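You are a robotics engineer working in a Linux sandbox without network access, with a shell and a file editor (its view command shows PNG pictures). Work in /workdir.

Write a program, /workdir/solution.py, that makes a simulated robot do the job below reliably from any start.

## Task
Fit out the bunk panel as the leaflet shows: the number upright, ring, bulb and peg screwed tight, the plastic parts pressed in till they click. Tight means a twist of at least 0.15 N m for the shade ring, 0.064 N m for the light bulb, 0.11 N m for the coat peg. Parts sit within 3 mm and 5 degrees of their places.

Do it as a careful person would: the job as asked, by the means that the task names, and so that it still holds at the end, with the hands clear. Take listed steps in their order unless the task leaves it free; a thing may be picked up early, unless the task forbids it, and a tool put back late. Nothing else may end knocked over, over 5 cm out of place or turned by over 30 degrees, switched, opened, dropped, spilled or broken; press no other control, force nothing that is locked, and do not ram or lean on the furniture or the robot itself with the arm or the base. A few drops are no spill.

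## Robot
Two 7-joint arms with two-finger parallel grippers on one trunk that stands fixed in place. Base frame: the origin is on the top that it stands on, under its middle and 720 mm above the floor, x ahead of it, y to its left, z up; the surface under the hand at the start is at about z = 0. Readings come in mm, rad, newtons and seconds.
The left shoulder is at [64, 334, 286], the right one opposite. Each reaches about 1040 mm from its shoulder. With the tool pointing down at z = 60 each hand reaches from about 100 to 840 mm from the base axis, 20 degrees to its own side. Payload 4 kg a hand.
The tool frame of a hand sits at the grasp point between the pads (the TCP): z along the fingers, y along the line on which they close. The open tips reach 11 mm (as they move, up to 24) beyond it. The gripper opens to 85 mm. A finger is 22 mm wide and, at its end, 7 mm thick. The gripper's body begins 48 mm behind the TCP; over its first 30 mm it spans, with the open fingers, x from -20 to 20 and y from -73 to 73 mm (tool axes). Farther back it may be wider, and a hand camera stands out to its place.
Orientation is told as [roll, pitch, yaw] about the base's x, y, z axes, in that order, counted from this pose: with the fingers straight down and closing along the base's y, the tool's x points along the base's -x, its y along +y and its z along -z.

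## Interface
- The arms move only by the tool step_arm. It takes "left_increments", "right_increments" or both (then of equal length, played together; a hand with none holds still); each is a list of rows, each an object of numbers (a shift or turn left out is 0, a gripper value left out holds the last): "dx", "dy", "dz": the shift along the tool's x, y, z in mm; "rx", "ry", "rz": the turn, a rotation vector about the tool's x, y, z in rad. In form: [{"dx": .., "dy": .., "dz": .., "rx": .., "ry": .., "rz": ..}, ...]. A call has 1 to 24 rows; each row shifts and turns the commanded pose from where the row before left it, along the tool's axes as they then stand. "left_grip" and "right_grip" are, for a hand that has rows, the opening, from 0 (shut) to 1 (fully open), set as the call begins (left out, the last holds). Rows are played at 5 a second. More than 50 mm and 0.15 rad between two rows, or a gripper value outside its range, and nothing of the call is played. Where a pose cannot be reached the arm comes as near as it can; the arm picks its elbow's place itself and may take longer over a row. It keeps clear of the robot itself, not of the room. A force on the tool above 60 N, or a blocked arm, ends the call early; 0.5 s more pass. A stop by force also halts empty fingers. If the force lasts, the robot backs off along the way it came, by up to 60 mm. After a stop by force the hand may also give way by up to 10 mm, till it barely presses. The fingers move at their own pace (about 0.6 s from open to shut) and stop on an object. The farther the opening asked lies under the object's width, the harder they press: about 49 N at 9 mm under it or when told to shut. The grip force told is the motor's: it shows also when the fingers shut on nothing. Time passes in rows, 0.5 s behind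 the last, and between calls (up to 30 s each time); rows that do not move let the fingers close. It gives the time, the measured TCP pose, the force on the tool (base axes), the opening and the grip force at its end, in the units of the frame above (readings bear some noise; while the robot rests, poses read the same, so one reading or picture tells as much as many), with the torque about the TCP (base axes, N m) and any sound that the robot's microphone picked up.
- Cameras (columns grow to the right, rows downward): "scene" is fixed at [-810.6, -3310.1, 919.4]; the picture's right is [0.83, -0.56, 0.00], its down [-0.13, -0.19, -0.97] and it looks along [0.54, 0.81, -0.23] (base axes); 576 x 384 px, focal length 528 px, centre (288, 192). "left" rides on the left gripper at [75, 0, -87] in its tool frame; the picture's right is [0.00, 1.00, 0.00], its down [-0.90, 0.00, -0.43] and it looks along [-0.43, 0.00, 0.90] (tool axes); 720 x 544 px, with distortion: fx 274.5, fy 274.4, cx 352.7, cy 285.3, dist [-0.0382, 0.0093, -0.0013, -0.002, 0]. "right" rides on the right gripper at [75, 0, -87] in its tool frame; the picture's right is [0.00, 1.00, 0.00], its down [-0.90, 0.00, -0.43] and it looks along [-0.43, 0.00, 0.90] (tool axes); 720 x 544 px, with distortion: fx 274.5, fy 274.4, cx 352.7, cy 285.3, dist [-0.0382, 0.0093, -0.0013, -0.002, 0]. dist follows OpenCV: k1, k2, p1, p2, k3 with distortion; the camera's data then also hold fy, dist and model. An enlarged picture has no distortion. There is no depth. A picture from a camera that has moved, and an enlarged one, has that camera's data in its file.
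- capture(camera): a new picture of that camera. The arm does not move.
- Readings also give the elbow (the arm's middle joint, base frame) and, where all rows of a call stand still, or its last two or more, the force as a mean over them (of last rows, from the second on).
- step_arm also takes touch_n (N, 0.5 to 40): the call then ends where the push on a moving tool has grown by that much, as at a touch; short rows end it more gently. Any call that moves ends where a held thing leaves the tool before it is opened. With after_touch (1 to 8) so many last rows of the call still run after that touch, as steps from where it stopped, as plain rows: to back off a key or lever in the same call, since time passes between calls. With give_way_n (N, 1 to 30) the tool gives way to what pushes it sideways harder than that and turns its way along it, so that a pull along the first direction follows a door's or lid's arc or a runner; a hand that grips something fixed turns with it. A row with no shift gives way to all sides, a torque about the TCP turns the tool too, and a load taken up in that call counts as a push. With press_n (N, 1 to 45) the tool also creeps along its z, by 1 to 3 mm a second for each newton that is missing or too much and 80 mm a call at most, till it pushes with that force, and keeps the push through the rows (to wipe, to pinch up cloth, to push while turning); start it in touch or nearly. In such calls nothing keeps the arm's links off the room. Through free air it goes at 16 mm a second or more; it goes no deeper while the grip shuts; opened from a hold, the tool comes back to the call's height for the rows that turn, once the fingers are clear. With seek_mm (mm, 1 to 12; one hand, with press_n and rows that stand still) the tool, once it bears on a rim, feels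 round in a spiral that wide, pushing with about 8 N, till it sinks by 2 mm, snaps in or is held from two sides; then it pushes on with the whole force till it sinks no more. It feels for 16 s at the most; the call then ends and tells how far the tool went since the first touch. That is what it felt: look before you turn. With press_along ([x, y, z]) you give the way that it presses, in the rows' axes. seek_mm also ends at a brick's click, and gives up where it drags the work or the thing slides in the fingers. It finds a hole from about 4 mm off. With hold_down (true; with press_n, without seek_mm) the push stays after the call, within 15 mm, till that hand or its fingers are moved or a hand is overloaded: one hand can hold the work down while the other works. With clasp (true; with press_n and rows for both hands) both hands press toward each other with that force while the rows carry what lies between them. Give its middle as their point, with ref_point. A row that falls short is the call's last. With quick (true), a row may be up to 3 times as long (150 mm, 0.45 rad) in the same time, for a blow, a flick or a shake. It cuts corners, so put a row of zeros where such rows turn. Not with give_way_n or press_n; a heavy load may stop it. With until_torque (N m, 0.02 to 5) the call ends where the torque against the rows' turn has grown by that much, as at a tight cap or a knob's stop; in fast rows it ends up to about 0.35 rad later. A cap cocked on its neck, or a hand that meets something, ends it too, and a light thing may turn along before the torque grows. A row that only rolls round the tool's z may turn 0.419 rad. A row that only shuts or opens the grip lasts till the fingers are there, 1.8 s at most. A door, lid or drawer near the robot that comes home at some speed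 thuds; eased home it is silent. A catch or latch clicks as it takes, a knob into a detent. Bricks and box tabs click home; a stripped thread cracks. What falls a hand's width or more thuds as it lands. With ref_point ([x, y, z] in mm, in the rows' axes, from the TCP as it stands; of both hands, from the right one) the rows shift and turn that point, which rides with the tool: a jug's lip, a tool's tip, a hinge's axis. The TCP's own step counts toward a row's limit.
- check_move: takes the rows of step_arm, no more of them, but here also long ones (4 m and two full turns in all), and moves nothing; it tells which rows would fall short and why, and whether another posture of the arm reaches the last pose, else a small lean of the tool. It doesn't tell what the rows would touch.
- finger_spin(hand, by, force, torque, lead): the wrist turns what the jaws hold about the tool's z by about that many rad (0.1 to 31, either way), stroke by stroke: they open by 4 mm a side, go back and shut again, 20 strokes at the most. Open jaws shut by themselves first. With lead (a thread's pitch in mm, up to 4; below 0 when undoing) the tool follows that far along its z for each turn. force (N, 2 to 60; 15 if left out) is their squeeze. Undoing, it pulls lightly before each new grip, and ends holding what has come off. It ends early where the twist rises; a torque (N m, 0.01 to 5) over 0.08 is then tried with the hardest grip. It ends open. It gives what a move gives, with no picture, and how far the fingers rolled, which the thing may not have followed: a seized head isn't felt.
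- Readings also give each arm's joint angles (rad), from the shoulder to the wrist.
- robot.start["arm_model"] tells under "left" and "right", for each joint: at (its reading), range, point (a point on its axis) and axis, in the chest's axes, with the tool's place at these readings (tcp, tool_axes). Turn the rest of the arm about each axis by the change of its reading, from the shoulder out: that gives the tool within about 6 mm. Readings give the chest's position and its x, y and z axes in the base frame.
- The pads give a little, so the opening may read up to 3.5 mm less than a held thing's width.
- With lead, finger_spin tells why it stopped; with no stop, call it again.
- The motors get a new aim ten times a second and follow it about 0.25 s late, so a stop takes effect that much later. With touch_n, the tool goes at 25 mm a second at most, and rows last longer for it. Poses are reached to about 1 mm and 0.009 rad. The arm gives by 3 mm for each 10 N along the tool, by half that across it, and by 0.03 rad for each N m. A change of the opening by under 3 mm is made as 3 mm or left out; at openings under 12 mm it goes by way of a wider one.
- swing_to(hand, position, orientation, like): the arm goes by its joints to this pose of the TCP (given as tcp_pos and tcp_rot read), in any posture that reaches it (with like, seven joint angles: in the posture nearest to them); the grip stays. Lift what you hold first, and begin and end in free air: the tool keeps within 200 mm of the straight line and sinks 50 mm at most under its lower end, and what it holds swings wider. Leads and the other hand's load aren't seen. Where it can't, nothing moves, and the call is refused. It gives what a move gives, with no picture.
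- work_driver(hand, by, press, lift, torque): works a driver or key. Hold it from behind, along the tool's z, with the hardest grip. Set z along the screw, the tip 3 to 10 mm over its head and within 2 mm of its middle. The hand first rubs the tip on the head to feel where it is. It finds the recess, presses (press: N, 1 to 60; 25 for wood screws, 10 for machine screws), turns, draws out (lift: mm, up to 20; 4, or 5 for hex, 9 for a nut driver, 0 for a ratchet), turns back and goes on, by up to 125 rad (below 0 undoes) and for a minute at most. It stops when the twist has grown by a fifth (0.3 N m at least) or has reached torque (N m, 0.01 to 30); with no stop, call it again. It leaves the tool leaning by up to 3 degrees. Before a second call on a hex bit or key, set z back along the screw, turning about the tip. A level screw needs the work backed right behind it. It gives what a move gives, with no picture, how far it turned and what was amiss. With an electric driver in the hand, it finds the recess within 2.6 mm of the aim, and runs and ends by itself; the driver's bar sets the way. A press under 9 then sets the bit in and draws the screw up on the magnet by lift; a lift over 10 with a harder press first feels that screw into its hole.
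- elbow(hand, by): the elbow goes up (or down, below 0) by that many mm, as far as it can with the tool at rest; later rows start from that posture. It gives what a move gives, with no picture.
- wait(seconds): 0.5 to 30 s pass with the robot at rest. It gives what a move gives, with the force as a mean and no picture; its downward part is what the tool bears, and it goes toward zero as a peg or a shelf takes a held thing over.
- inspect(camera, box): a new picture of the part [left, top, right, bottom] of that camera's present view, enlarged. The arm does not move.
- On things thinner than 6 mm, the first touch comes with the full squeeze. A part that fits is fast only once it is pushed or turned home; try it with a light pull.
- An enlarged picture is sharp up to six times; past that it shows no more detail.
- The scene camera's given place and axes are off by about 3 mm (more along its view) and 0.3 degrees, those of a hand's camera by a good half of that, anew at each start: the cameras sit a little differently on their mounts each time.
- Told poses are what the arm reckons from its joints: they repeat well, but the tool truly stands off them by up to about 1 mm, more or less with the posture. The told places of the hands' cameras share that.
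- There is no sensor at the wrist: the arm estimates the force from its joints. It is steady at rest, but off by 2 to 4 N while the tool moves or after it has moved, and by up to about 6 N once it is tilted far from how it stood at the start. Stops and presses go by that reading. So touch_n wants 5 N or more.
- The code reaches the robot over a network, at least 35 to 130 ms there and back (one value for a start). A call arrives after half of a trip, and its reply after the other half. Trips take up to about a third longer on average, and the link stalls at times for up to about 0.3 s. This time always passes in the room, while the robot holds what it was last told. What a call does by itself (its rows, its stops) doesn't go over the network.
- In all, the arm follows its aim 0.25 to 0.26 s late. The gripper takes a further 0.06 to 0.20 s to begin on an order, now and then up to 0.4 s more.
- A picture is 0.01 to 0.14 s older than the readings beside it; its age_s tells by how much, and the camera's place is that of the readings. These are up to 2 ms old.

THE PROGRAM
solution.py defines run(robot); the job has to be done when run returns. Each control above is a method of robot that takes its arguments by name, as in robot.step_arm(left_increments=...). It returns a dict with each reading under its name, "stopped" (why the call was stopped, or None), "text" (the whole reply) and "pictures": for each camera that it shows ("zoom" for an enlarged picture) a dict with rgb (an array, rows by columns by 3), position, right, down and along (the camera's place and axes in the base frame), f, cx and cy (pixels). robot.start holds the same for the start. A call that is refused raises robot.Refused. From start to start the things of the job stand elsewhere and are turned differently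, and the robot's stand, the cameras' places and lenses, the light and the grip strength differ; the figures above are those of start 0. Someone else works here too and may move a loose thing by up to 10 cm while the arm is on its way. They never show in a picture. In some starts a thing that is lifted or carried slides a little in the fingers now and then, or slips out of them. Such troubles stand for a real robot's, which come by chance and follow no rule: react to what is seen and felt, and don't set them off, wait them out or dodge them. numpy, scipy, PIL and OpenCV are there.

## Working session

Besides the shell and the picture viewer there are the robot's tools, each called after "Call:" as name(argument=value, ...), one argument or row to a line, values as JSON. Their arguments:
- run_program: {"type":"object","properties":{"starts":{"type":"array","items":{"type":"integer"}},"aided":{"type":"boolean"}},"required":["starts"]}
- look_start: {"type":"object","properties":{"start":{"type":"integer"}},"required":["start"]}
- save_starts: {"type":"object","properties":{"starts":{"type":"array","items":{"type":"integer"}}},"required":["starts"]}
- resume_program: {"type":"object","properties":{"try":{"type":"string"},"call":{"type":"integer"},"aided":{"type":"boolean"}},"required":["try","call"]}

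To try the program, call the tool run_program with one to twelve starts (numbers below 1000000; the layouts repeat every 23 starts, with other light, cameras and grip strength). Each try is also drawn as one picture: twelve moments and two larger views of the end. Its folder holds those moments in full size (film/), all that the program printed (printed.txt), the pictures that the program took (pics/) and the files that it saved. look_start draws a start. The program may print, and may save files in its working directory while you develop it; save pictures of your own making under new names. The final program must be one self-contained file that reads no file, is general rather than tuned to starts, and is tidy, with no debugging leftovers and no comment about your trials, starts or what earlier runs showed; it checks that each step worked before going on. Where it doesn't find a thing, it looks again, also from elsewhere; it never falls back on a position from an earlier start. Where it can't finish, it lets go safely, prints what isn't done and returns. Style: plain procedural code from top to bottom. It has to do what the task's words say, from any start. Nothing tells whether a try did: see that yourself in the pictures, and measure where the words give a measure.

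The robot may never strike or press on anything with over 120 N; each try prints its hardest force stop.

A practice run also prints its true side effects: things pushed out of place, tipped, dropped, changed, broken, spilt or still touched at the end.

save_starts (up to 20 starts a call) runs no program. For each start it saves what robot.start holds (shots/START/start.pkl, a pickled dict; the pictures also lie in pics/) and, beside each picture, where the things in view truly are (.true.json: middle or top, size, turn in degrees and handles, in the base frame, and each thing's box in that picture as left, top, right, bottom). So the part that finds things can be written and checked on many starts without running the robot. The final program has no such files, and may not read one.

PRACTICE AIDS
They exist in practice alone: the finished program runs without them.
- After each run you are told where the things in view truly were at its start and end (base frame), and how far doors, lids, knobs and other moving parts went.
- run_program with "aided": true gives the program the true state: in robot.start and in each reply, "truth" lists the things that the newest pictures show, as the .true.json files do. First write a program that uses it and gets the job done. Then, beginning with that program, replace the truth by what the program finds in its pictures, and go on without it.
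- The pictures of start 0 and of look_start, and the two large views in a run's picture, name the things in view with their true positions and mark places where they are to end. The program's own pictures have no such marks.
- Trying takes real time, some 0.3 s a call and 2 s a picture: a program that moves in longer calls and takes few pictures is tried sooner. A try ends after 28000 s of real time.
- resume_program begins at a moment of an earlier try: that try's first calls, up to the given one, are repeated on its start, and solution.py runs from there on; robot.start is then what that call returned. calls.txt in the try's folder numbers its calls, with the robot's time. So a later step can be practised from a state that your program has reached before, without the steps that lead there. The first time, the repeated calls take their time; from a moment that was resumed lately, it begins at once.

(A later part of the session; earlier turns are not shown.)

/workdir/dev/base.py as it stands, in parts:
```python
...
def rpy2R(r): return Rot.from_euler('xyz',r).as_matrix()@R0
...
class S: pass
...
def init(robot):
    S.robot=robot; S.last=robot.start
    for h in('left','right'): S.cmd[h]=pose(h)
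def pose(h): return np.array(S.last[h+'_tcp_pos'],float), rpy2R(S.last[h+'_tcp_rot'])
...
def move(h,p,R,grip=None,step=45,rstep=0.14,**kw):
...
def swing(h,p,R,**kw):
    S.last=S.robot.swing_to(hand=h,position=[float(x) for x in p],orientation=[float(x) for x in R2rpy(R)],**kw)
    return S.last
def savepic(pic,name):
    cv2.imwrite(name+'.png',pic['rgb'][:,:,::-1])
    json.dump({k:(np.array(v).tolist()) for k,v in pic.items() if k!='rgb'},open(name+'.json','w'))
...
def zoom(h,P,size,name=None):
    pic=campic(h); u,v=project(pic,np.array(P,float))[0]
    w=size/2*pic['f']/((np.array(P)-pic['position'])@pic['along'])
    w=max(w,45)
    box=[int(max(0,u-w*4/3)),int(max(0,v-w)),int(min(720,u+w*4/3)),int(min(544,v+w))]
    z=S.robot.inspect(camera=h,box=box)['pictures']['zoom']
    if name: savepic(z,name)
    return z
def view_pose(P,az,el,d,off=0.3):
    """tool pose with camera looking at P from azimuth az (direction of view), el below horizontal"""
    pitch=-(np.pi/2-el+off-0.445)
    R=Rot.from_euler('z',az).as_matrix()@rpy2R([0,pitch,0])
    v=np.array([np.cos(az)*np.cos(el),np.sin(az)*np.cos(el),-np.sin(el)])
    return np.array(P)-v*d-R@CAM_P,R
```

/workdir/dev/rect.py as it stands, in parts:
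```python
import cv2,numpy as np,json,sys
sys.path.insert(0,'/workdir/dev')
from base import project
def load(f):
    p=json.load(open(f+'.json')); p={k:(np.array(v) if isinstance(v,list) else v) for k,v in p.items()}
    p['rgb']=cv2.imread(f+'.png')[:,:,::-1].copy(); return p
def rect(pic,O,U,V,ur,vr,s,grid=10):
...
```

View /workdir/v/a.png

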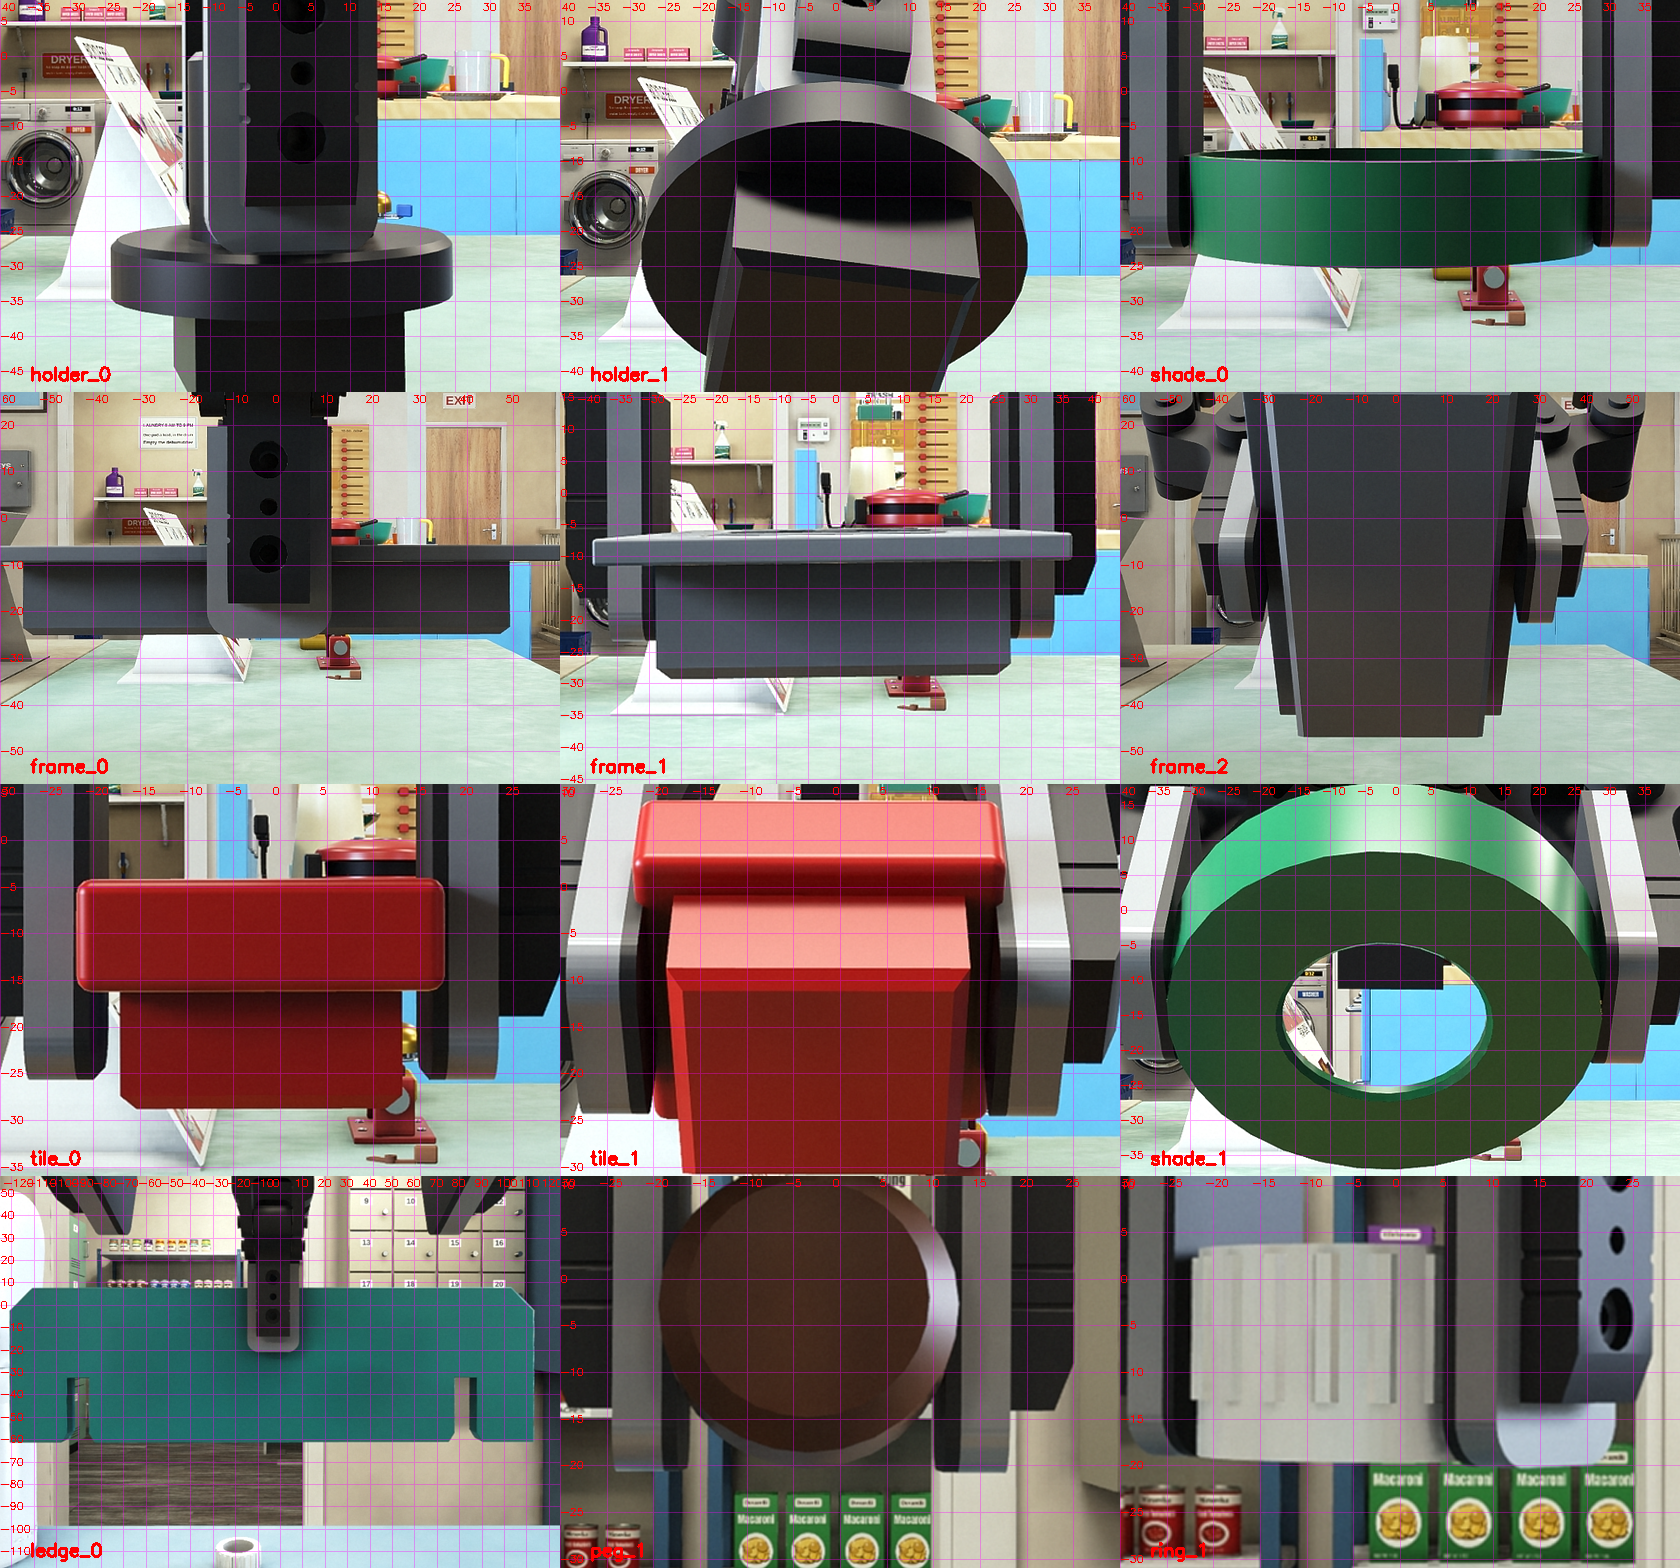

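View /workdir/v/b.png

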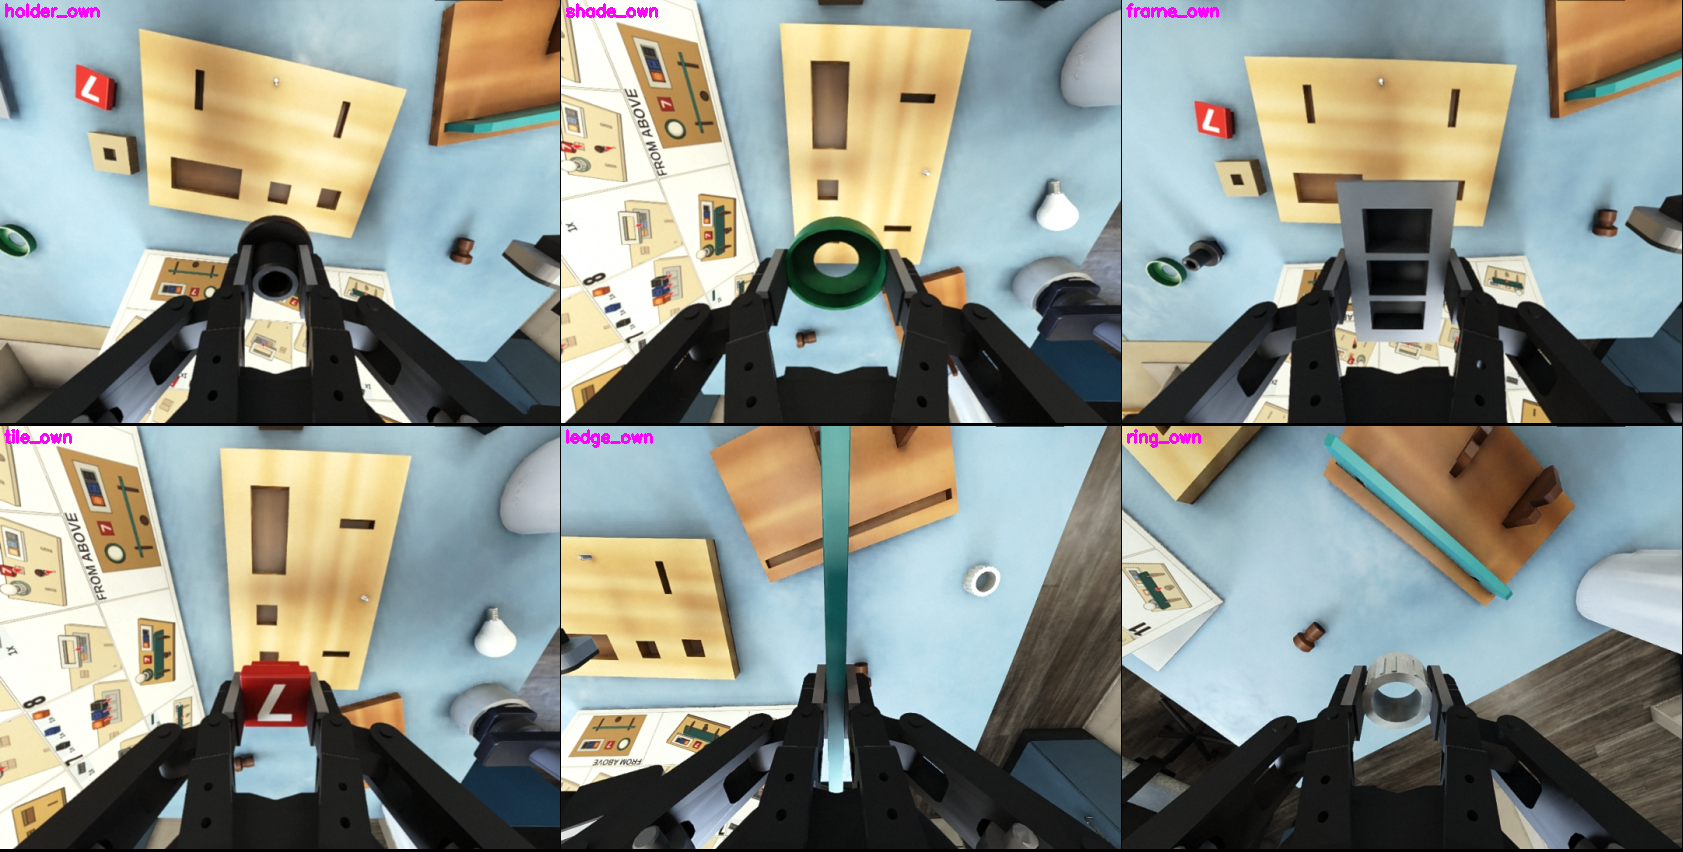

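```bash
cd /workdir; cat > dev/e4.py <<'E'
def Rz(d): return rpy2R([0,0,np.radians(d)])
def grip(h,g,n=1):
    S.last=S.robot.step_arm(**{h+'_increments':[{}]*n,h+'_grip':g}); return S.last
def rep(h,t=''):
    print(t,h,np.round(S.last[h+'_tcp_pos']),np.round(S.last[h+'_tcp_rot'],2),S.last[h+'_joint angles'],np.round(S.last[h+'_elbow']),S.last['time'],S.last['stopped'])
def run(robot):
    init(robot)
    h='right'
    for k in range(2):
      for P,y in [([400,-500,110],0),([330,-330,110],0),([300,-50,110],0),([330,150,110],0),([150,-50,110],0),([300,-50,110],0),([330,-400,110],0),([300,-650,110],0),([80,-620,110],0),([300,-650,110],0),([400,-400,110],90*k)]:
        move(h,P,Rz(y)); rep(h)
    S.last=robot.elbow(hand=h,by=200); rep(h,'elbow')
    S.last=robot.step_arm(right_increments=[{}]*10); rep(h,'still')
    move(h,[400,-400,130],Rz(90)); rep(h)
    move(h,[400,-400,110],Rz(90),step=2); rep(h)
    # bracket by the left hand
    h='left'
    move('right',[400,-400,250],Rz(0))
    move(h,[350,300,250],Rz(0)); rep(h)
    P=json.loads('[[232,497,40]]')[0]
    yaw=1
    move(h,[400,500,200],Rz(yaw),grip=.4); rep(h)
    p,R=view_pose([245,497,40],np.pi,1.2,200); move(h,p,R); rep(h); zoom(h,[233,497,60],80,'br_t')
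    move(h,[245,577,200],Rz(yaw)); rep(h)
    move(h,[245,577,75],Rz(yaw),step=20); rep(h)
    grip(h,0); grip(h,0,2); print(S.last['left_finger_gap'])
    move(h,[245,577,200],Rz(yaw),step=20); rep(h)
    Q=np.array([380,230,200.]); move(h,Q,Rz(0)); rep(h)
    savepic(robot.capture(camera=h)['pictures'][h],'br_own')
    p,R=view_pose(Q-[0,0,25],np.pi/2,0.05,220,off=0.1); swing('right',p,R); rep('right')
    zoom('right',Q-[0,0,35],90,'br_0'); json.dump([x.tolist() for x in pose(h)],open('br_0_tcp.json','w'))
    move(h,Q,Rz(90)); zoom('right',Q-[0,0,35],90,'br_1'); json.dump([x.tolist() for x in pose(h)],open('br_1_tcp.json','w'))
    zoom('right',Q+[0,0,100],260,'hand_1')
    move(h,Q,Rz(0)); zoom('right',Q+[0,0,100],260,'hand_0')
    move(h,Q-[0,0,70],Rz(0)); zoom('right',Q+[0,0,30],260,'hand_2'); json.dump([x.tolist() for x in pose(h)],open('hand_2_tcp.json','w'))
    move(h,[245,577,200],Rz(yaw));move(h,[245,577,120],Rz(yaw)); move(h,[245,577,76],Rz(yaw),step=8);rep(h); grip(h,.4); move(h,[245,577,200],Rz(yaw),grip=1)
    move(h,Q-[0,0,70],Rz(90)); zoom('right',Q+[0,0,30],260,'hand_3'); json.dump([x.tolist() for x in pose(h)],open('hand_3_tcp.json','w'))
E
cat dev/base.py dev/e4.py > solution.py
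```

```text
(no output)
```

Call:
run_program(
  starts=[7],
)

```text
start 7: the program ran to its end; ended at 116 s after 56 calls; force stops 0; side effects: none; picture: runs/006_start7/film.png
truly, at the start (base frame, mm): bunk panel middle [301.0, 207.0, 18.0], turned -92.0 degrees; lamp shade middle [515.0, -152.0, 7.0], turned -146.0 degrees; shelf bracket middle [231.0, 577.0, 40.0], turned -89.0 degrees; shelf bracket middle [233.0, 497.0, 40.0], turned -89.0 degrees; phone ledge middle [323.0, 509.0, 38.0], turned -89.0 degrees; lamp holder middle [426.0, -284.0, 24.0], turned -116.0 degrees; shade ring middle [81.0, 569.0, 11.0], turned 166.0 degrees; light bulb middle [124.0, 118.0, 18.0], turned -13.0 degrees; module frame middle [13.0, -146.0, 9.0], turned -80.0 degrees; touch switch module middle [157.0, 15.0, 12.0], turned -93.0 degrees; slim port module middle [136.0, -236.0, 12.0], turned -120.0 degrees; cover plate middle [268.0, -91.0, 6.0], turned 58.0 degrees; bed number tile middle [265.0, -193.0, 12.0], turned -75.0 degrees; coat peg middle [404.0, 517.0, 14.0], turned -155.0 degrees; bulb stand middle [375.0, -7.0, 11.0], turned -90.0 degrees; slotted block middle [273.0, 508.0, 9.0], turned -89.0 degrees
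truly, at the end (base frame, mm): bunk panel middle [301.0, 207.0, 18.0], turned -92.0 degrees; lamp shade middle [515.0, -152.0, 7.0], turned -146.0 degrees; shelf bracket middle [231.0, 577.0, 40.0], turned -89.0 degrees; shelf bracket middle [233.0, 497.0, 40.0], turned -89.0 degrees; phone ledge middle [323.0, 509.0, 38.0], turned -89.0 degrees; lamp holder middle [426.0, -284.0, 24.0], turned -116.0 degrees; shade ring middle [81.0, 569.0, 11.0], turned 166.0 degrees; light bulb middle [124.0, 118.0, 18.0], turned -13.0 degrees; module frame middle [13.0, -146.0, 9.0], turned -80.0 degrees; touch switch module middle [157.0, 15.0, 12.0], turned -93.0 degrees; slim port module middle [136.0, -236.0, 12.0], turned -120.0 degrees; cover plate middle [268.0, -91.0, 6.0], turned 58.0 degrees; bed number tile middle [265.0, -193.0, 12.0], turned -75.0 degrees; coat peg middle [404.0, 517.0, 14.0], turned -155.0 degrees; bulb stand middle [375.0, -7.0, 11.0], turned -90.0 degrees; leaflet middle [595.0, 213.0, 133.0], turned -82.0 degrees
5. -154.  449.] 32.8 None
 right [150. -50. 108.] [ 0.01 -0.01  0.  ] [0.349, 0.934, -1.525, 2.264, 1.093, 1.155, 0.644] [ 378. -226.  541.] 34.6 None
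 right [300. -50. 109.] [-0.    0.01  0.  ] [0.035, 1.079, -1.517, 2.014, 1.126, 1.319, 1.168] [ 428. -329.  491.] 36.1 None
 right [ 329. -400.  110.] [ 0.  0. -0.] [-1.126, 1.257, -1.822, 2.292, 1.168, 1.543, 1.937] [ 219. -695.  422.] 38.5 None
 right [ 302. -649.  112.] [-0.   -0.01  0.  ] [-1.669, 1.415, -1.831, 1.93, 1.335, 1.749, 2.841] [   6. -741.  357.] 41.0 None
 right [  79. -621.  110.] [-0.  0.  0.] [-2.251, 1.517, -2.046, 2.262, 1.215, 1.894, 3.063] [-216. -647.  314.] 43.3 None
 right [ 301. -650.  109.] [-0.  0.  0.] [-1.672, 1.398, -1.805, 1.923, 1.328, 1.73, 2.854] [   5. -740.  364.] 45.1 None
 right [ 351. -521.  110.] [-0.   0.   0.8] [-1.257, 1.62, -2.094, 2.094, 1.34, 2.049, 3.06] [ 176. -734.  270.] 47.1 None
elbow right [ 351. -521.  110.] [-0.   0.   0.8] [-1.257, 1.621, -2.094, 2.093, 1.34, 2.047, 3.058] [ 176. -735.  270.] 48.0 None
still right [ 351. -521.  110.] [-0.   0.   0.8] [-1.257, 1.621, -2.094, 2.093, 1.34, 2.047, 3.058] [ 176. -735.  270.] 50.5 None
 right [ 352. -516.  110.] [-0.    0.    0.81] [-1.244, 1.618, -2.093, 2.098, 1.337, 2.044, 3.058] [ 181. -733.  272.] 51.4 None
 right [ 379. -406.  110.] [-0.05  0.05  1.27] [-0.888, 1.581, -2.079, 2.196, 1.316, 2.04, 3.065] [ 314. -666.  287.] 66.1 None
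 left [350. 301. 250.] [0. 0. 0.] [1.595, 0.093, 1.628, 2.054, -0.103, 1.094, -3.061] [ 71. 285. 704.] 73.6 None
 left [401. 500. 199.] [-0.    0.    0.01] [0.347, 0.464, 1.145, 1.908, -0.48, 1.082, -2.161] [245. 273. 659.] 75.6 None
 left [276. 498. 172.] [ 0.09 -0.17  2.17] [0.197, 1.557, 2.431, 2.187, -0.874, 2.049, -3.061] [476. 264. 288.] 79.6 None
 left [246. 577. 200.] [-0.    0.    0.01] [0.168, 0.791, 1.838, 2.114, -0.773, 1.367, -1.183] [361. 293. 578.] 83.5 None
 left [244. 576.  75.] [0.   0.   0.02] [-0.014, 0.956, 1.506, 2.306, -1.121, 1.129, -0.963] [407. 346. 523.] 85.6 None
8.8
 left [245. 577. 201.] [-0.   -0.    0.02] [0.166, 0.777, 1.833, 2.115, -0.766, 1.36, -1.192] [357. 294. 582.] 89.7 None
 left [381. 230. 198.] [0.   0.01 0.  ] [1.154, 1.258, 2.15, 2.037, -0.997, 1.906, -2.068] [237. -31. 410.] 92.3 None
 right [380. 120. 222.] [-0.   -1.17  1.57] [-0.323, 1.34, -1.515, 2.115, 2.07, 0.305, 2.416] [ 444. -470.  388.] 97.2 None
 left [245. 578.  78.] [-0.    0.    0.02] [-0.038, 0.85, 1.401, 2.293, -1.058, 1.014, -1.045] [380. 353. 559.] 110.3 None
```

```bash
cd /workdir; cat runs/006*/printed.txt
```

```text
 right [ 401. -500.  109.] [-0.  0.  0.] [-0.984, 0.578, -0.738, 1.995, 0.553, 0.778, 3.061] [ 179. -523.  640.] 4.6 None
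 right [ 331. -330.  111.] [-0.  0.  0.] [-0.719, 0.426, -0.913, 2.32, 0.585, 0.637, 2.505] [ 182. -447.  671.] 6.9 None
 right [300. -49. 110.] [ 0. -0. -0.] [0.298, 0.572, -0.794, 2.033, 0.592, 0.773, 1.688] [ 276. -271.  642.] 8.9 None
 right [330. 150. 110.] [-0.  0. -0.] [0.682, 0.883, -0.719, 1.374, 0.6, 1.114, 1.653] [ 315. -132.  556.] 10.5 None
 right [149. -50. 109.] [ 0. -0.  0.] [0.627, 0.442, -0.82, 2.26, 0.553, 0.641, 1.286] [ 207. -233.  668.] 13.1 None
 right [301. -50. 110.] [0. 0. 0.] [0.295, 0.574, -0.785, 2.028, 0.576, 0.771, 1.712] [ 277. -272.  642.] 14.5 None
 right [ 332. -400.  111.] [-0. -0.  0.] [-0.969, 0.445, -0.922, 2.295, 0.602, 0.653, 2.74] [ 154. -480.  668.] 17.4 None
 right [ 300. -651.  110.] [ 0. -0.  0.] [-1.71, 1.014, -1.4, 1.918, 1.075, 1.244, 3.065] [  -0. -679.  514.] 19.2 None
 right [  80. -619.  110.] [ 0. -0.  0.] [-2.26, 1.503, -2.033, 2.264, 1.211, 1.871, 3.068] [-218. -644.  320.] 20.9 None
 right [ 299. -651.  109.] [-0.  0.  0.] [-1.667, 1.424, -1.831, 1.925, 1.342, 1.766, 2.841] [   7. -742.  353.] 23.2 None
 right [ 401. -399.  110.] [-0.  0.  0.] [-1.019, 1.271, -1.735, 2.086, 1.229, 1.566, 2.053] [ 259. -677.  417.] 25.9 None
 right [ 399. -501.  110.] [ 0. -0.  0.] [-1.255, 1.333, -1.759, 1.99, 1.276, 1.635, 2.375] [ 174. -721.  391.] 27.1 None
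 right [ 330. -330.  109.] [-0.  0.  0.] [-0.895, 1.169, -1.761, 2.318, 1.147, 1.436, 1.709] [ 291. -638.  456.] 28.9 None
 right [299. -49. 111.] [-0.  0.  0.] [0.038, 1.059, -1.506, 2.018, 1.121, 1.307, 1.164] [ 424. -327.  497.] 31.0 None
 right [330. 150. 110.] [-0.  0.  0.] [0.499, 1.187, -1.36, 1.368, 1.145, 1.457, 1.34] [ 405. -154.  449.] 32.8 None
 right [150. -50. 108.] [ 0.01 -0.01  0.  ] [0.349, 0.934, -1.525, 2.264, 1.093, 1.155, 0.644] [ 378. -226.  541.] 34.6 None
 right [300. -50. 109.] [-0.    0.01  0.  ] [0.035, 1.079, -1.517, 2.014, 1.126, 1.319, 1.168] [ 428. -329.  491.] 36.1 None
 right [ 329. -400.  110.] [ 0.  0. -0.] [-1.126, 1.257, -1.822, 2.292, 1.168, 1.543, 1.937] [ 219. -695.  422.] 38.5 None
 right [ 302. -649.  112.] [-0.   -0.01  0.  ] [-1.669, 1.415, -1.831, 1.93, 1.335, 1.749, 2.841] [   6. -741.  357.] 41.0 None
 right [  79. -621.  110.] [-0.  0.  0.] [-2.251, 1.517, -2.046, 2.262, 1.215, 1.894, 3.063] [-216. -647.  314.] 43.3 None
 right [ 301. -650.  109.] [-0.  0.  0.] [-1.672, 1.398, -1.805, 1.923, 1.328, 1.73, 2.854] [   5. -740.  364.] 45.1 None
 right [ 351. -521.  110.] [-0.   0.   0.8] [-1.257, 1.62, -2.094, 2.094, 1.34, 2.049, 3.06] [ 176. -734.  270.] 47.1 None
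elbow right [ 351. -521.  110.] [-0.   0.   0.8] [-1.257, 1.621, -2.094, 2.093, 1.34, 2.047, 3.058] [ 176. -735.  270.] 48.0 None
still right [ 351. -521.  110.] [-0.   0.   0.8] [-1.257, 1.621, -2.094, 2.093, 1.34, 2.047, 3.058] [ 176. -735.  270.] 50.5 None
 right [ 352. -516.  110.] [-0.    0.    0.81] [-1.244, 1.618, -2.093, 2.098, 1.337, 2.044, 3.058] [ 181. -733.  272.] 51.4 None
 right [ 379. -406.  110.] [-0.05  0.05  1.27] [-0.888, 1.581, -2.079, 2.196, 1.316, 2.04, 3.065] [ 314. -666.  287.] 66.1 None
 left [350. 301. 250.] [0. 0. 0.] [1.595, 0.093, 1.628, 2.054, -0.103, 1.094, -3.061] [ 71. 285. 704.] 73.6 None
 left [401. 500. 199.] [-0.    0.    0.01] [0.347, 0.464, 1.145, 1.908, -0.48, 1.082, -2.161] [245. 273. 659.] 75.6 None
 left [276. 498. 172.] [ 0.09 -0.17  2.17] [0.197, 1.557, 2.431, 2.187, -0.874, 2.049, -3.061] [476. 264. 288.] 79.6 None
 left [246. 577. 200.] [-0.    0.    0.01] [0.168, 0.791, 1.838, 2.114, -0.773, 1.367, -1.183] [361. 293. 578.] 83.5 None
 left [244. 576.  75.] [0.   0.   0.02] [-0.014, 0.956, 1.506, 2.306, -1.121, 1.129, -0.963] [407. 346. 523.] 85.6 None
8.8
 left [245. 577. 201.] [-0.   -0.    0.02] [0.166, 0.777, 1.833, 2.115, -0.766, 1.36, -1.192] [357. 294. 582.] 89.7 None
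 left [381. 230. 198.] [0.   0.01 0.  ] [1.154, 1.258, 2.15, 2.037, -0.997, 1.906, -2.068] [237. -31. 410.] 92.3 None
 right [380. 120. 222.] [-0.   -1.17  1.57] [-0.323, 1.34, -1.515, 2.115, 2.07, 0.305, 2.416] [ 444. -470.  388.] 97.2 None
 left [245. 578.  78.] [-0.    0.    0.02] [-0.038, 0.85, 1.401, 2.293, -1.058, 1.014, -1.045] [380. 353. 559.] 110.3 None
```

```bash
cd /workdir; cat > /tmp/a.py <<'E'
import sys; sys.path.insert(0,'/workdir/dev')
from rect import *
d='/workdir/runs/006_start7/'
ims=[]
def R(n,h,zc,sg,g,dy=0):
    p,Rm=map(np.array,json.load(open(d+n+'_tcp.json')))
    im=rect(load(d+n),p+[0,dy,0],[sg,0,0],[0,0,1],(-h,h),(zc-h*0.8,zc+h*0.8),400/h,g)
    cv2.putText(im,n,(30,380),0,.6,(0,0,255),2); ims.append(im)
R('br_0',55,-35,1,5,-4.5);R('br_1',55,-35,1,5);R('hand_2',160,105,1,20);R('hand_3',160,105,1,20)
ims=[cv2.resize(i,(800,640)) for i in ims]
cv2.imwrite('/workdir/v/a.png',np.vstack([np.hstack(ims[i:i+2]) for i in (0,2)]))
E
python3 /tmp/a.py
```

```text
(no output)
```

View /workdir/v/a.png

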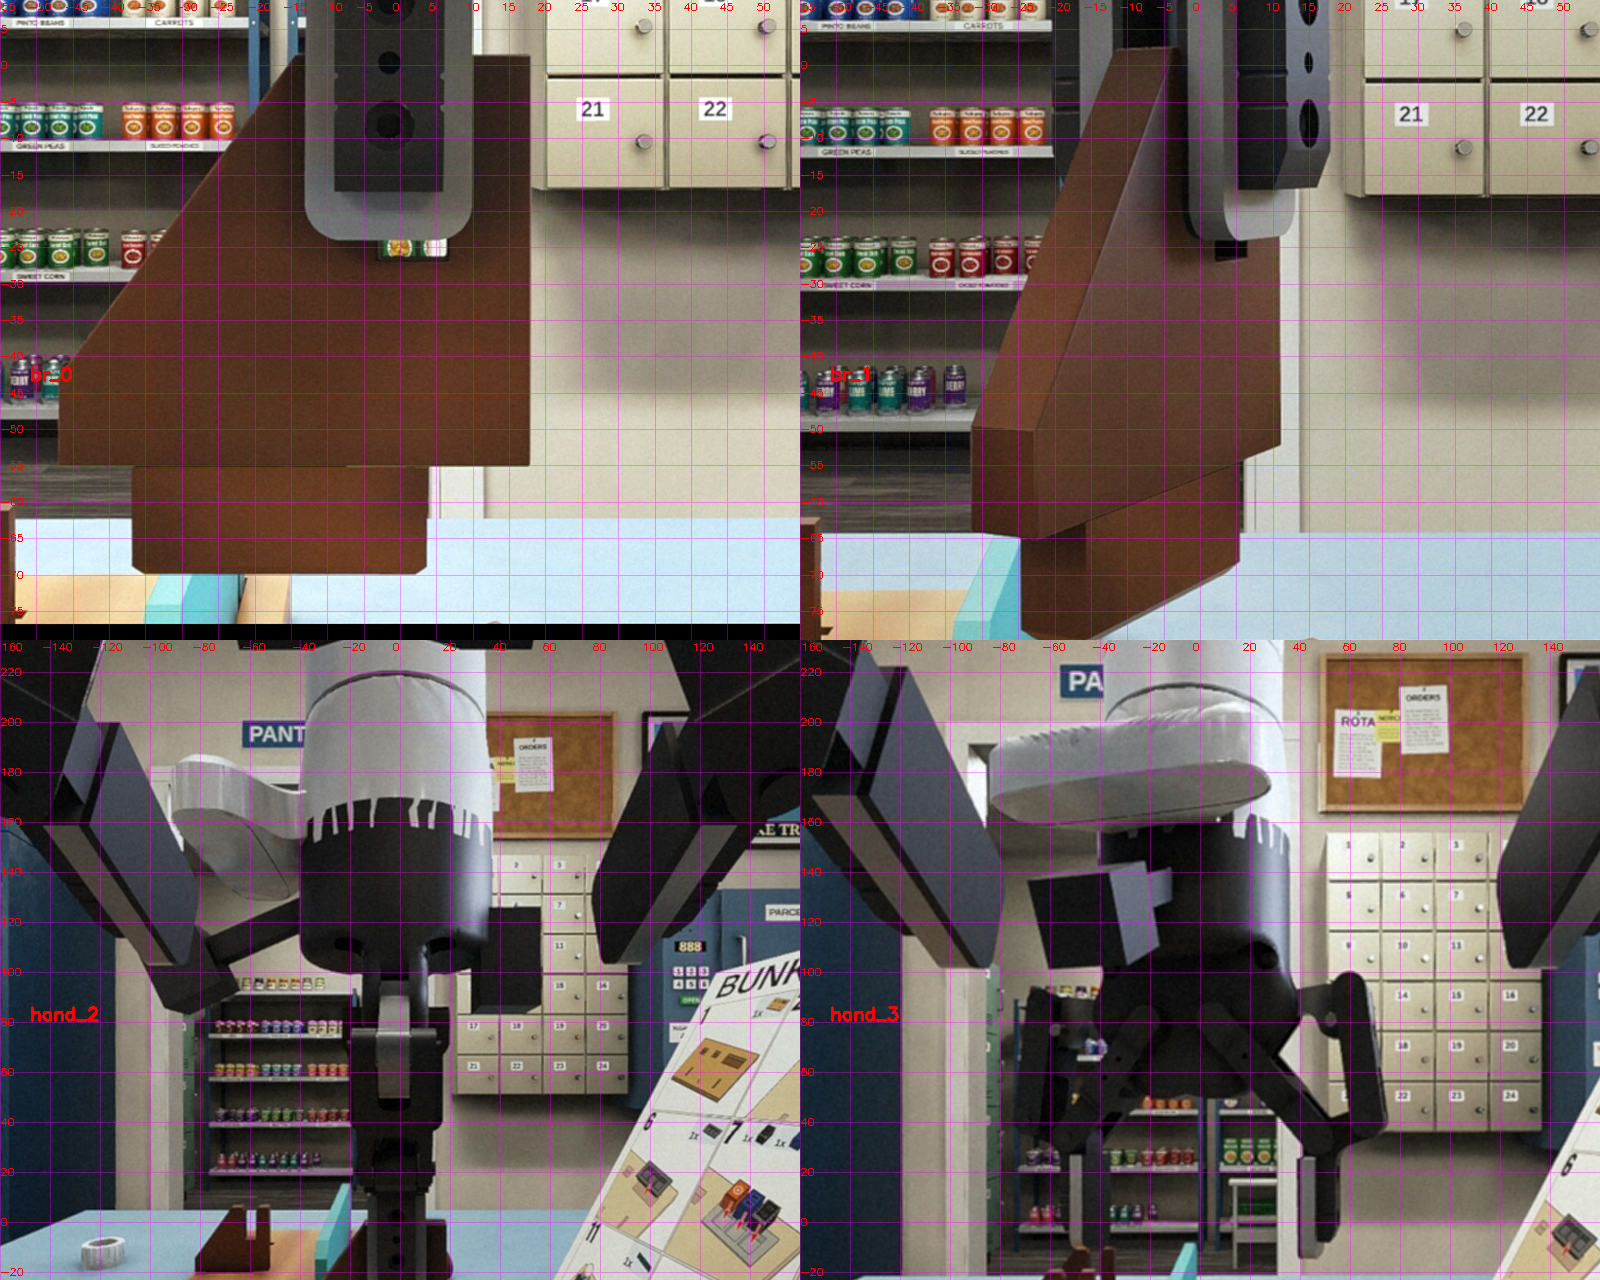

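```bash
cd /workdir
mkdir -p src; cat > src/a_head.py <<'E'
"""Fit out the bunk panel as the leaflet shows.

Lengths are in mm and angles in rad. A pose is a 4 x 4 matrix in the base frame.
Each part is modelled by convex solids and is found by matching that model to pictures from the
hand cameras. A part is stood upright where needed, taken from above and measured in the fingers
before it is pressed or screwed home.
"""
from types import SimpleNamespace

import cv2
import numpy as np
from scipy.optimize import least_squares
from scipy.spatial import ConvexHull
from scipy.spatial.transform import Rotation

X, Y, Z = np.eye(3)
HANDS = ("left", "right")


# ---------------------------------------------------------------- poses

def shift(x=0.0, y=0.0, z=0.0):
    pose = np.eye(4)
    pose[:3, 3] = x, y, z
    return pose


def turn(axis, angle=1.0):
    pose = np.eye(4)
    pose[:3, :3] = Rotation.from_rotvec(np.asarray(axis, float) * angle).as_matrix()
    return pose


def inverse(pose):
    return np.linalg.inv(pose)


def apply(pose, points):
    return np.asarray(points, float) @ pose[:3, :3].T + pose[:3, 3]


def unit(vector):
    return vector / np.maximum(np.linalg.norm(vector, axis=-1, keepdims=True), 1e-9)


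def rotation_between(a, b):
    """The rotation vector, in the axes of a, that turns pose a into pose b."""
    return Rotation.from_matrix(a[:3, :3].T @ b[:3, :3]).as_rotvec()


def distance(a, b):
    return float(np.linalg.norm(a[:3, 3] - b[:3, 3]))


def wrap(angle):
    return (angle + np.pi) % (2 * np.pi) - np.pi


def nudge(step):
    """A pose from a shift and a rotation vector."""
    return shift(*step[:3]) @ turn(step[3:])


DOWN = turn(Y, np.pi)

E
cat > src/d_kin.py <<'E'

# ---------------------------------------------------------------- the arms

UPPER_ARM, FOREARM, HAND_LENGTH = 420.8, 314.3, 309.5
JOINT_LOW = np.array([-2.9, -2.1, -2.9, 0.35, -2.8, -1.9, -2.75])
JOINT_HIGH = np.array([2.9, 2.1, 2.9, 2.48, 2.8, 1.9, 2.75])


def joint_signs(job, hand):
    """The arms mirror each other; these signs make every joint turn the same way."""
    s = np.sign(job.arms[hand]["axis"][0][2])
    return np.array([s, 1, -s, 1, -s, 1, -s])


def shoulder(job, hand):
    return np.array([*job.arms[hand]["point"][0][:2], 0.0]) + job.chest


def forward(job, hand, joints):
    """The elbow's place and the tool's pose at these joint angles."""
    a = joints * joint_signs(job, hand)
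    elbow = shift(*shoulder(job, hand)) @ turn(Z, a[0]) @ turn(Y, a[1]) @ shift(z=UPPER_ARM)
    wrist = elbow @ turn(Z, a[2]) @ turn(Y, a[3]) @ shift(z=FOREARM)
    return elbow[:3, 3], wrist @ turn(Z, a[4]) @ turn(Y, a[5]) @ turn(Z, a[6] + np.pi) @ shift(z=HAND_LENGTH)


def posture(job, hand, tool):
    """Joint angles, elbow up, that reach the tool pose well within the joints' ranges, or None."""
    x, y, z = apply(tool, [0, 0, -HAND_LENGTH]) - shoulder(job, hand)
    reach = np.hypot(x, y)
    cosine = (reach ** 2 + z ** 2 - UPPER_ARM ** 2 - FOREARM ** 2) / (2 * UPPER_ARM * FOREARM)
    if abs(cosine) > 1 or reach < 150:
        return None
    heading, bend = np.arctan2(y, x), np.arccos(cosine)
    lean = np.arctan2(reach, z) - np.arctan2(FOREARM * np.sin(bend), UPPER_ARM + FOREARM * cosine)
    rest = turn(Y, -lean - bend) @ turn(Z, -heading) @ tool
    nearest = np.arctan(rest[1, 2] * rest[0, 2] / (rest[0, 2] ** 2 + 1e-9))
    for twist in (nearest, wrap(nearest + np.pi)):
        local = turn(Z, -twist) @ rest
        pitch = np.arctan2(local[0, 2], local[2, 2])
        roll = wrap(np.arctan2(local[1, 0], local[1, 1]) + np.pi)
        joints = np.array([heading, lean, 0, bend, twist, pitch, roll]) * joint_signs(job, hand)
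        if np.all((joints > JOINT_LOW) & (joints < JOINT_HIGH)):
            return joints
    return None


def call(job, control, **arguments):
    """Work one of the robot's controls and keep its readings."""
    reply = getattr(job.robot, control)(**arguments)
    job.readings.update(reply)
    return reply


def tool_pose(job, hand):
    pose = shift(*job.readings[hand + "_tcp_pos"])
    pose[:3, :3] = Rotation.from_euler("xyz", job.readings[hand + "_tcp_rot"]).as_matrix()
    return pose @ DOWN


def joints_now(job, hand):
    return np.array(job.readings[hand + "_joint angles"])


def finger_gap(job, hand):
    return job.readings[hand + "_finger_gap"]


def rows_between(start, goal, pace):
    """Rows for a straight move, each at most `pace` mm long."""
    way, rotation = goal[:3, 3] - start[:3, 3], rotation_between(start, goal)
    count = int(max(1, np.ceil(np.linalg.norm(way) / pace), np.ceil(np.linalg.norm(rotation) / 0.12)))
    rows = []
    for i in range(count):
        axes = (start @ turn(rotation, i / count))[:3, :3]
        values = np.r_[axes.T @ way, rotation] / count
        rows.append(dict(zip(("dx", "dy", "dz", "rx", "ry", "rz"), values.tolist())))
    return rows


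def play(job, hand, rows, opening=None, **options):
    """Play rows on one hand, with the fingers set to `opening` mm. Gives the last reply."""
    if opening is not None:
        options[hand + "_grip"] = float(np.clip(opening / 85, 0, 1))
    for i in range(0, len(rows), 24):
        reply = call(job, "step_arm", **{hand + "_increments": rows[i:i + 24]}, **options)
        if reply["stopped"]:
            break
    return reply


def move(job, hand, goal, pace=35.0, **options):
    return play(job, hand, rows_between(tool_pose(job, hand), goal, pace), **options)


def swing(job, hand, goal):
    angles = Rotation.from_matrix((goal @ DOWN)[:3, :3]).as_euler("xyz")
    return call(job, "swing_to", hand=hand, position=goal[:3, 3].tolist(), orientation=angles.tolist(),
                like=posture(job, hand, goal).tolist())

E
cat > dev/e5.py <<'E'
def run(robot):
    job=SimpleNamespace(robot=robot,readings=dict(robot.start),arms=robot.start['arm_model'],chest=np.array(robot.start['chest position']))
    for h in HANDS:
        e,T=forward(job,h,joints_now(job,h)); print('fk err',(T-tool_pose(job,h))[:3,3].round(1),rotation_between(T,tool_pose(job,h)).round(3))
        T=tool_pose(job,h); T[2,3]=340; move(job,h,T)
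    def view(x,y,s): return shift(x,y,330)@turn(Z,-s*np.pi/2)@DOWN
    order=sorted(HANDS,key=lambda h:-abs(tool_pose(job,h)[1,3]))
    for h in order:
        s=1 if h=='left' else -1
        swing(job,h,view(300,s*565,s))
    for h in HANDS:
        s=1 if h=='left' else -1
        for y in (45,305,565):
            t=job.readings['time']
            r=swing(job,h,view(300,s*y,s))
            print(h,y,r['stopped'],round(r['time']-t,1),(joints_now(job,h)-posture(job,h,view(300,s*y,s))).round(2),(tool_pose(job,h)-view(300,s*y,s))[:3,3].round(1))
            z=robot.inspect(camera=h,box=[0,0,720,544])['pictures']['zoom']
    print(z['f'],z['cx'],z['cy'],z['rgb'].shape)
E
cat src/a_head.py src/d_kin.py dev/e5.py > solution.py
```

```text
(no output)
```

Call:
run_program(
  starts=[23,24],
)

```text
start 23: the program ran to its end; ended at 41 s after 16 calls; force stops 0; side effects: none; picture: runs/007_start23/film.png
truly, at the start (base frame, mm): bunk panel middle [343.0, -208.0, 18.0], turned -92.0 degrees; lamp shade middle [547.0, -604.0, 7.0], turned 98.0 degrees; phone ledge middle [239.0, 122.0, 38.0], turned -71.0 degrees; lamp holder middle [499.0, -502.0, 24.0], turned -171.0 degrees; shade ring middle [298.0, 297.0, 11.0], turned -37.0 degrees; module frame middle [295.0, -553.0, 9.0], turned -3.0 degrees; touch switch module middle [329.0, -698.0, 12.0], turned -82.0 degrees; wide port module middle [406.0, -665.0, 12.0], turned -70.0 degrees; slim port module middle [159.0, -398.0, 12.0], turned -115.0 degrees; cover plate middle [130.0, -550.0, 6.0], turned 103.0 degrees; bed number tile middle [301.0, -415.0, 12.0], turned -104.0 degrees; coat peg middle [447.0, 141.0, 14.0], turned -174.0 degrees; leaflet middle [618.0, -173.0,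 133.0], turned -88.0 degrees; bulb stand middle [375.0, -407.0, 11.0], turned -90.0 degrees
truly, at the end (base frame, mm): bunk panel middle [343.0, -208.0, 18.0], turned -92.0 degrees; lamp shade middle [547.0, -604.0, 7.0], turned 98.0 degrees; phone ledge middle [239.0, 122.0, 38.0], turned -71.0 degrees; lamp holder middle [499.0, -502.0, 24.0], turned -171.0 degrees; shade ring middle [298.0, 297.0, 11.0], turned -37.0 degrees; light bulb middle [55.0, -154.0, 18.0], turned -164.0 degrees; module frame middle [295.0, -553.0, 9.0], turned -3.0 degrees; touch switch module middle [329.0, -698.0, 12.0], turned -82.0 degrees; wide port module middle [406.0, -665.0, 12.0], turned -70.0 degrees; slim port module middle [159.0, -398.0, 12.0], turned -115.0 degrees; cover plate middle [130.0, -550.0, 6.0], turned 103.0 degrees; bed number tile middle [301.0, -415.0, 12.0], turned -104.0 degrees; coat peg middle [447.0, 141.0, 14.0], turned -174.0 degrees; bulb stand middle [375.0, -407.0, 11.0], turned -90.0 degrees
fk err [ 0.6  2.  -0.2] [ 0.002 -0.     0.003]
fk err [-6.8  1.2  1. ] [ 0.001 -0.     0.001]
left 45 None 5.4 [-0.05 -0.   -0.05 -0.    0.01 -0.   -0.01] [-0.1  0.1  0. ]
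left 305 None 3.1 [ 0.01 -0.    0.01  0.    0.   -0.    0.01] [ 0.4  0.2 -0.1]
left 565 None 3.3 [ 0.04 -0.    0.05  0.   -0.   -0.    0.02] [-0.5  0.2 -0.1]
right 45 None 5.5 [-0.01 -0.   -0.    0.   -0.    0.    0.  ] [-0.6 -0.2  0.4]
right 305 None 3.0 [-0.01  0.   -0.   -0.   -0.    0.    0.01] [ 0.  -0.2  0. ]
right 565 None 3.3 [ 0.04  0.    0.05 -0.   -0.    0.    0.01] [-0.8 -0.7 -0.3]
263.7 349.4 284.2 (546, 720, 3)

start 24: the program ran to its end; ended at 42 s after 16 calls; force stops 0; side effects: none; picture: runs/007_start24/film.png
truly, at the start (base frame, mm): bunk panel middle [300.0, 202.0, 18.0], turned 96.0 degrees; lamp shade middle [552.0, -42.0, 7.0], turned 161.0 degrees; shelf bracket middle [221.0, 570.0, 40.0], turned -86.0 degrees; shelf bracket middle [227.0, 490.0, 40.0], turned -86.0 degrees; phone ledge middle [316.0, 506.0, 38.0], turned -86.0 degrees; lamp holder middle [300.0, -40.0, 24.0], turned -69.0 degrees; shade ring middle [105.0, 687.0, 11.0], turned 125.0 degrees; light bulb middle [225.0, -170.0, 18.0], turned -95.0 degrees; module frame middle [123.0, -62.0, 9.0], turned -151.0 degrees; touch switch module middle [399.0, -220.0, 12.0], turned 41.0 degrees; wide port module middle [295.0, -115.0, 12.0], turned 73.0 degrees; slim port module middle [145.0, 56.0, 12.0], turned 88.0 degrees; cover plate middle [75.0, -195.0, 6.0], turned -12.0 degrees; bed number tile middle [322.0, -297.0, 12.0], turned 59.0 degrees; coat peg middle [417.0, 398.0, 14.0], turned -117.0 degrees; bulb stand middle [375.0, -7.0, 11.0], turned -90.0 degrees
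truly, at the end (base frame, mm): bunk panel middle [300.0, 202.0, 18.0], turned 96.0 degrees; lamp shade middle [552.0, -42.0, 7.0], turned 161.0 degrees; shelf bracket middle [221.0, 570.0, 40.0], turned -86.0 degrees; shelf bracket middle [227.0, 490.0, 40.0], turned -86.0 degrees; phone ledge middle [316.0, 506.0, 38.0], turned -86.0 degrees; lamp holder middle [300.0, -40.0, 24.0], turned -69.0 degrees; shade ring middle [105.0, 687.0, 11.0], turned 125.0 degrees; light bulb middle [225.0, -170.0, 18.0], turned -95.0 degrees; module frame middle [123.0, -62.0, 9.0], turned -151.0 degrees; touch switch module middle [399.0, -220.0, 12.0], turned 41.0 degrees; wide port module middle [295.0, -115.0, 12.0], turned 73.0 degrees; slim port module middle [145.0, 56.0, 12.0], turned 88.0 degrees; cover plate middle [75.0, -195.0, 6.0], turned -12.0 degrees; bed number tile middle [322.0, -297.0, 12.0], turned 59.0 degrees; coat peg middle [417.0, 398.0, 14.0], turned -117.0 degrees; slotted block middle [266.0, 503.0, 9.0], turned -86.0 degrees
fk err [-5.7 -0.9  0.9] [ 0.     0.001 -0.001]
fk err [-0.2 -1.7  0.7] [-0. -0.  0.]
left 45 None 5.5 [-0.03  0.   -0.03 -0.    0.   -0.   -0.  ] [ 0.3 -0.3  0.1]
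left 305 None 3.1 [-0.01 -0.   -0.   -0.   -0.    0.    0.01] [-0.5  0.5  0.3]
left 565 None 3.4 [ 0.02 -0.    0.03  0.   -0.    0.    0.  ] [-0.3  0.  -0.3]
right 45 None 5.6 [-0.07  0.01 -0.08 -0.    0.01  0.   -0.01] [ 0.4  0.1 -0.1]
right 305 None 3.0 [-0.    0.    0.   -0.    0.    0.    0.01] [ 0.2 -0.1  0.3]
right 565 None 3.4 [ 0.01  0.    0.02 -0.    0.    0.    0.01] [-0.2 -0.5 -0.5]
263.7 349.4 284.2 (546, 720, 3)
```

```bash
cd /workdir; ls runs
```

```text
003_start0
004_start0
005_start0
006_start7
007_start23
007_start24
```

```bash
cd /workdir; sed -i '/print(/d' dev/e5.py; sed -i 's/^    for h in HANDS:\n        e,T/XX/' dev/e5.py; cat dev/e5.py; cat src/a_head.py src/d_kin.py dev/e5.py > solution.py
```

```text
def run(robot):
    job=SimpleNamespace(robot=robot,readings=dict(robot.start),arms=robot.start['arm_model'],chest=np.array(robot.start['chest position']))
    for h in HANDS:
        T=tool_pose(job,h); T[2,3]=340; move(job,h,T)
    def view(x,y,s): return shift(x,y,330)@turn(Z,-s*np.pi/2)@DOWN
    order=sorted(HANDS,key=lambda h:-abs(tool_pose(job,h)[1,3]))
    for h in order:
        s=1 if h=='left' else -1
        swing(job,h,view(300,s*565,s))
    for h in HANDS:
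        s=1 if h=='left' else -1
        for y in (45,305,565):
            t=job.readings['time']
            r=swing(job,h,view(300,s*y,s))
            z=robot.inspect(camera=h,box=[0,0,720,544])['pictures']['zoom']
```

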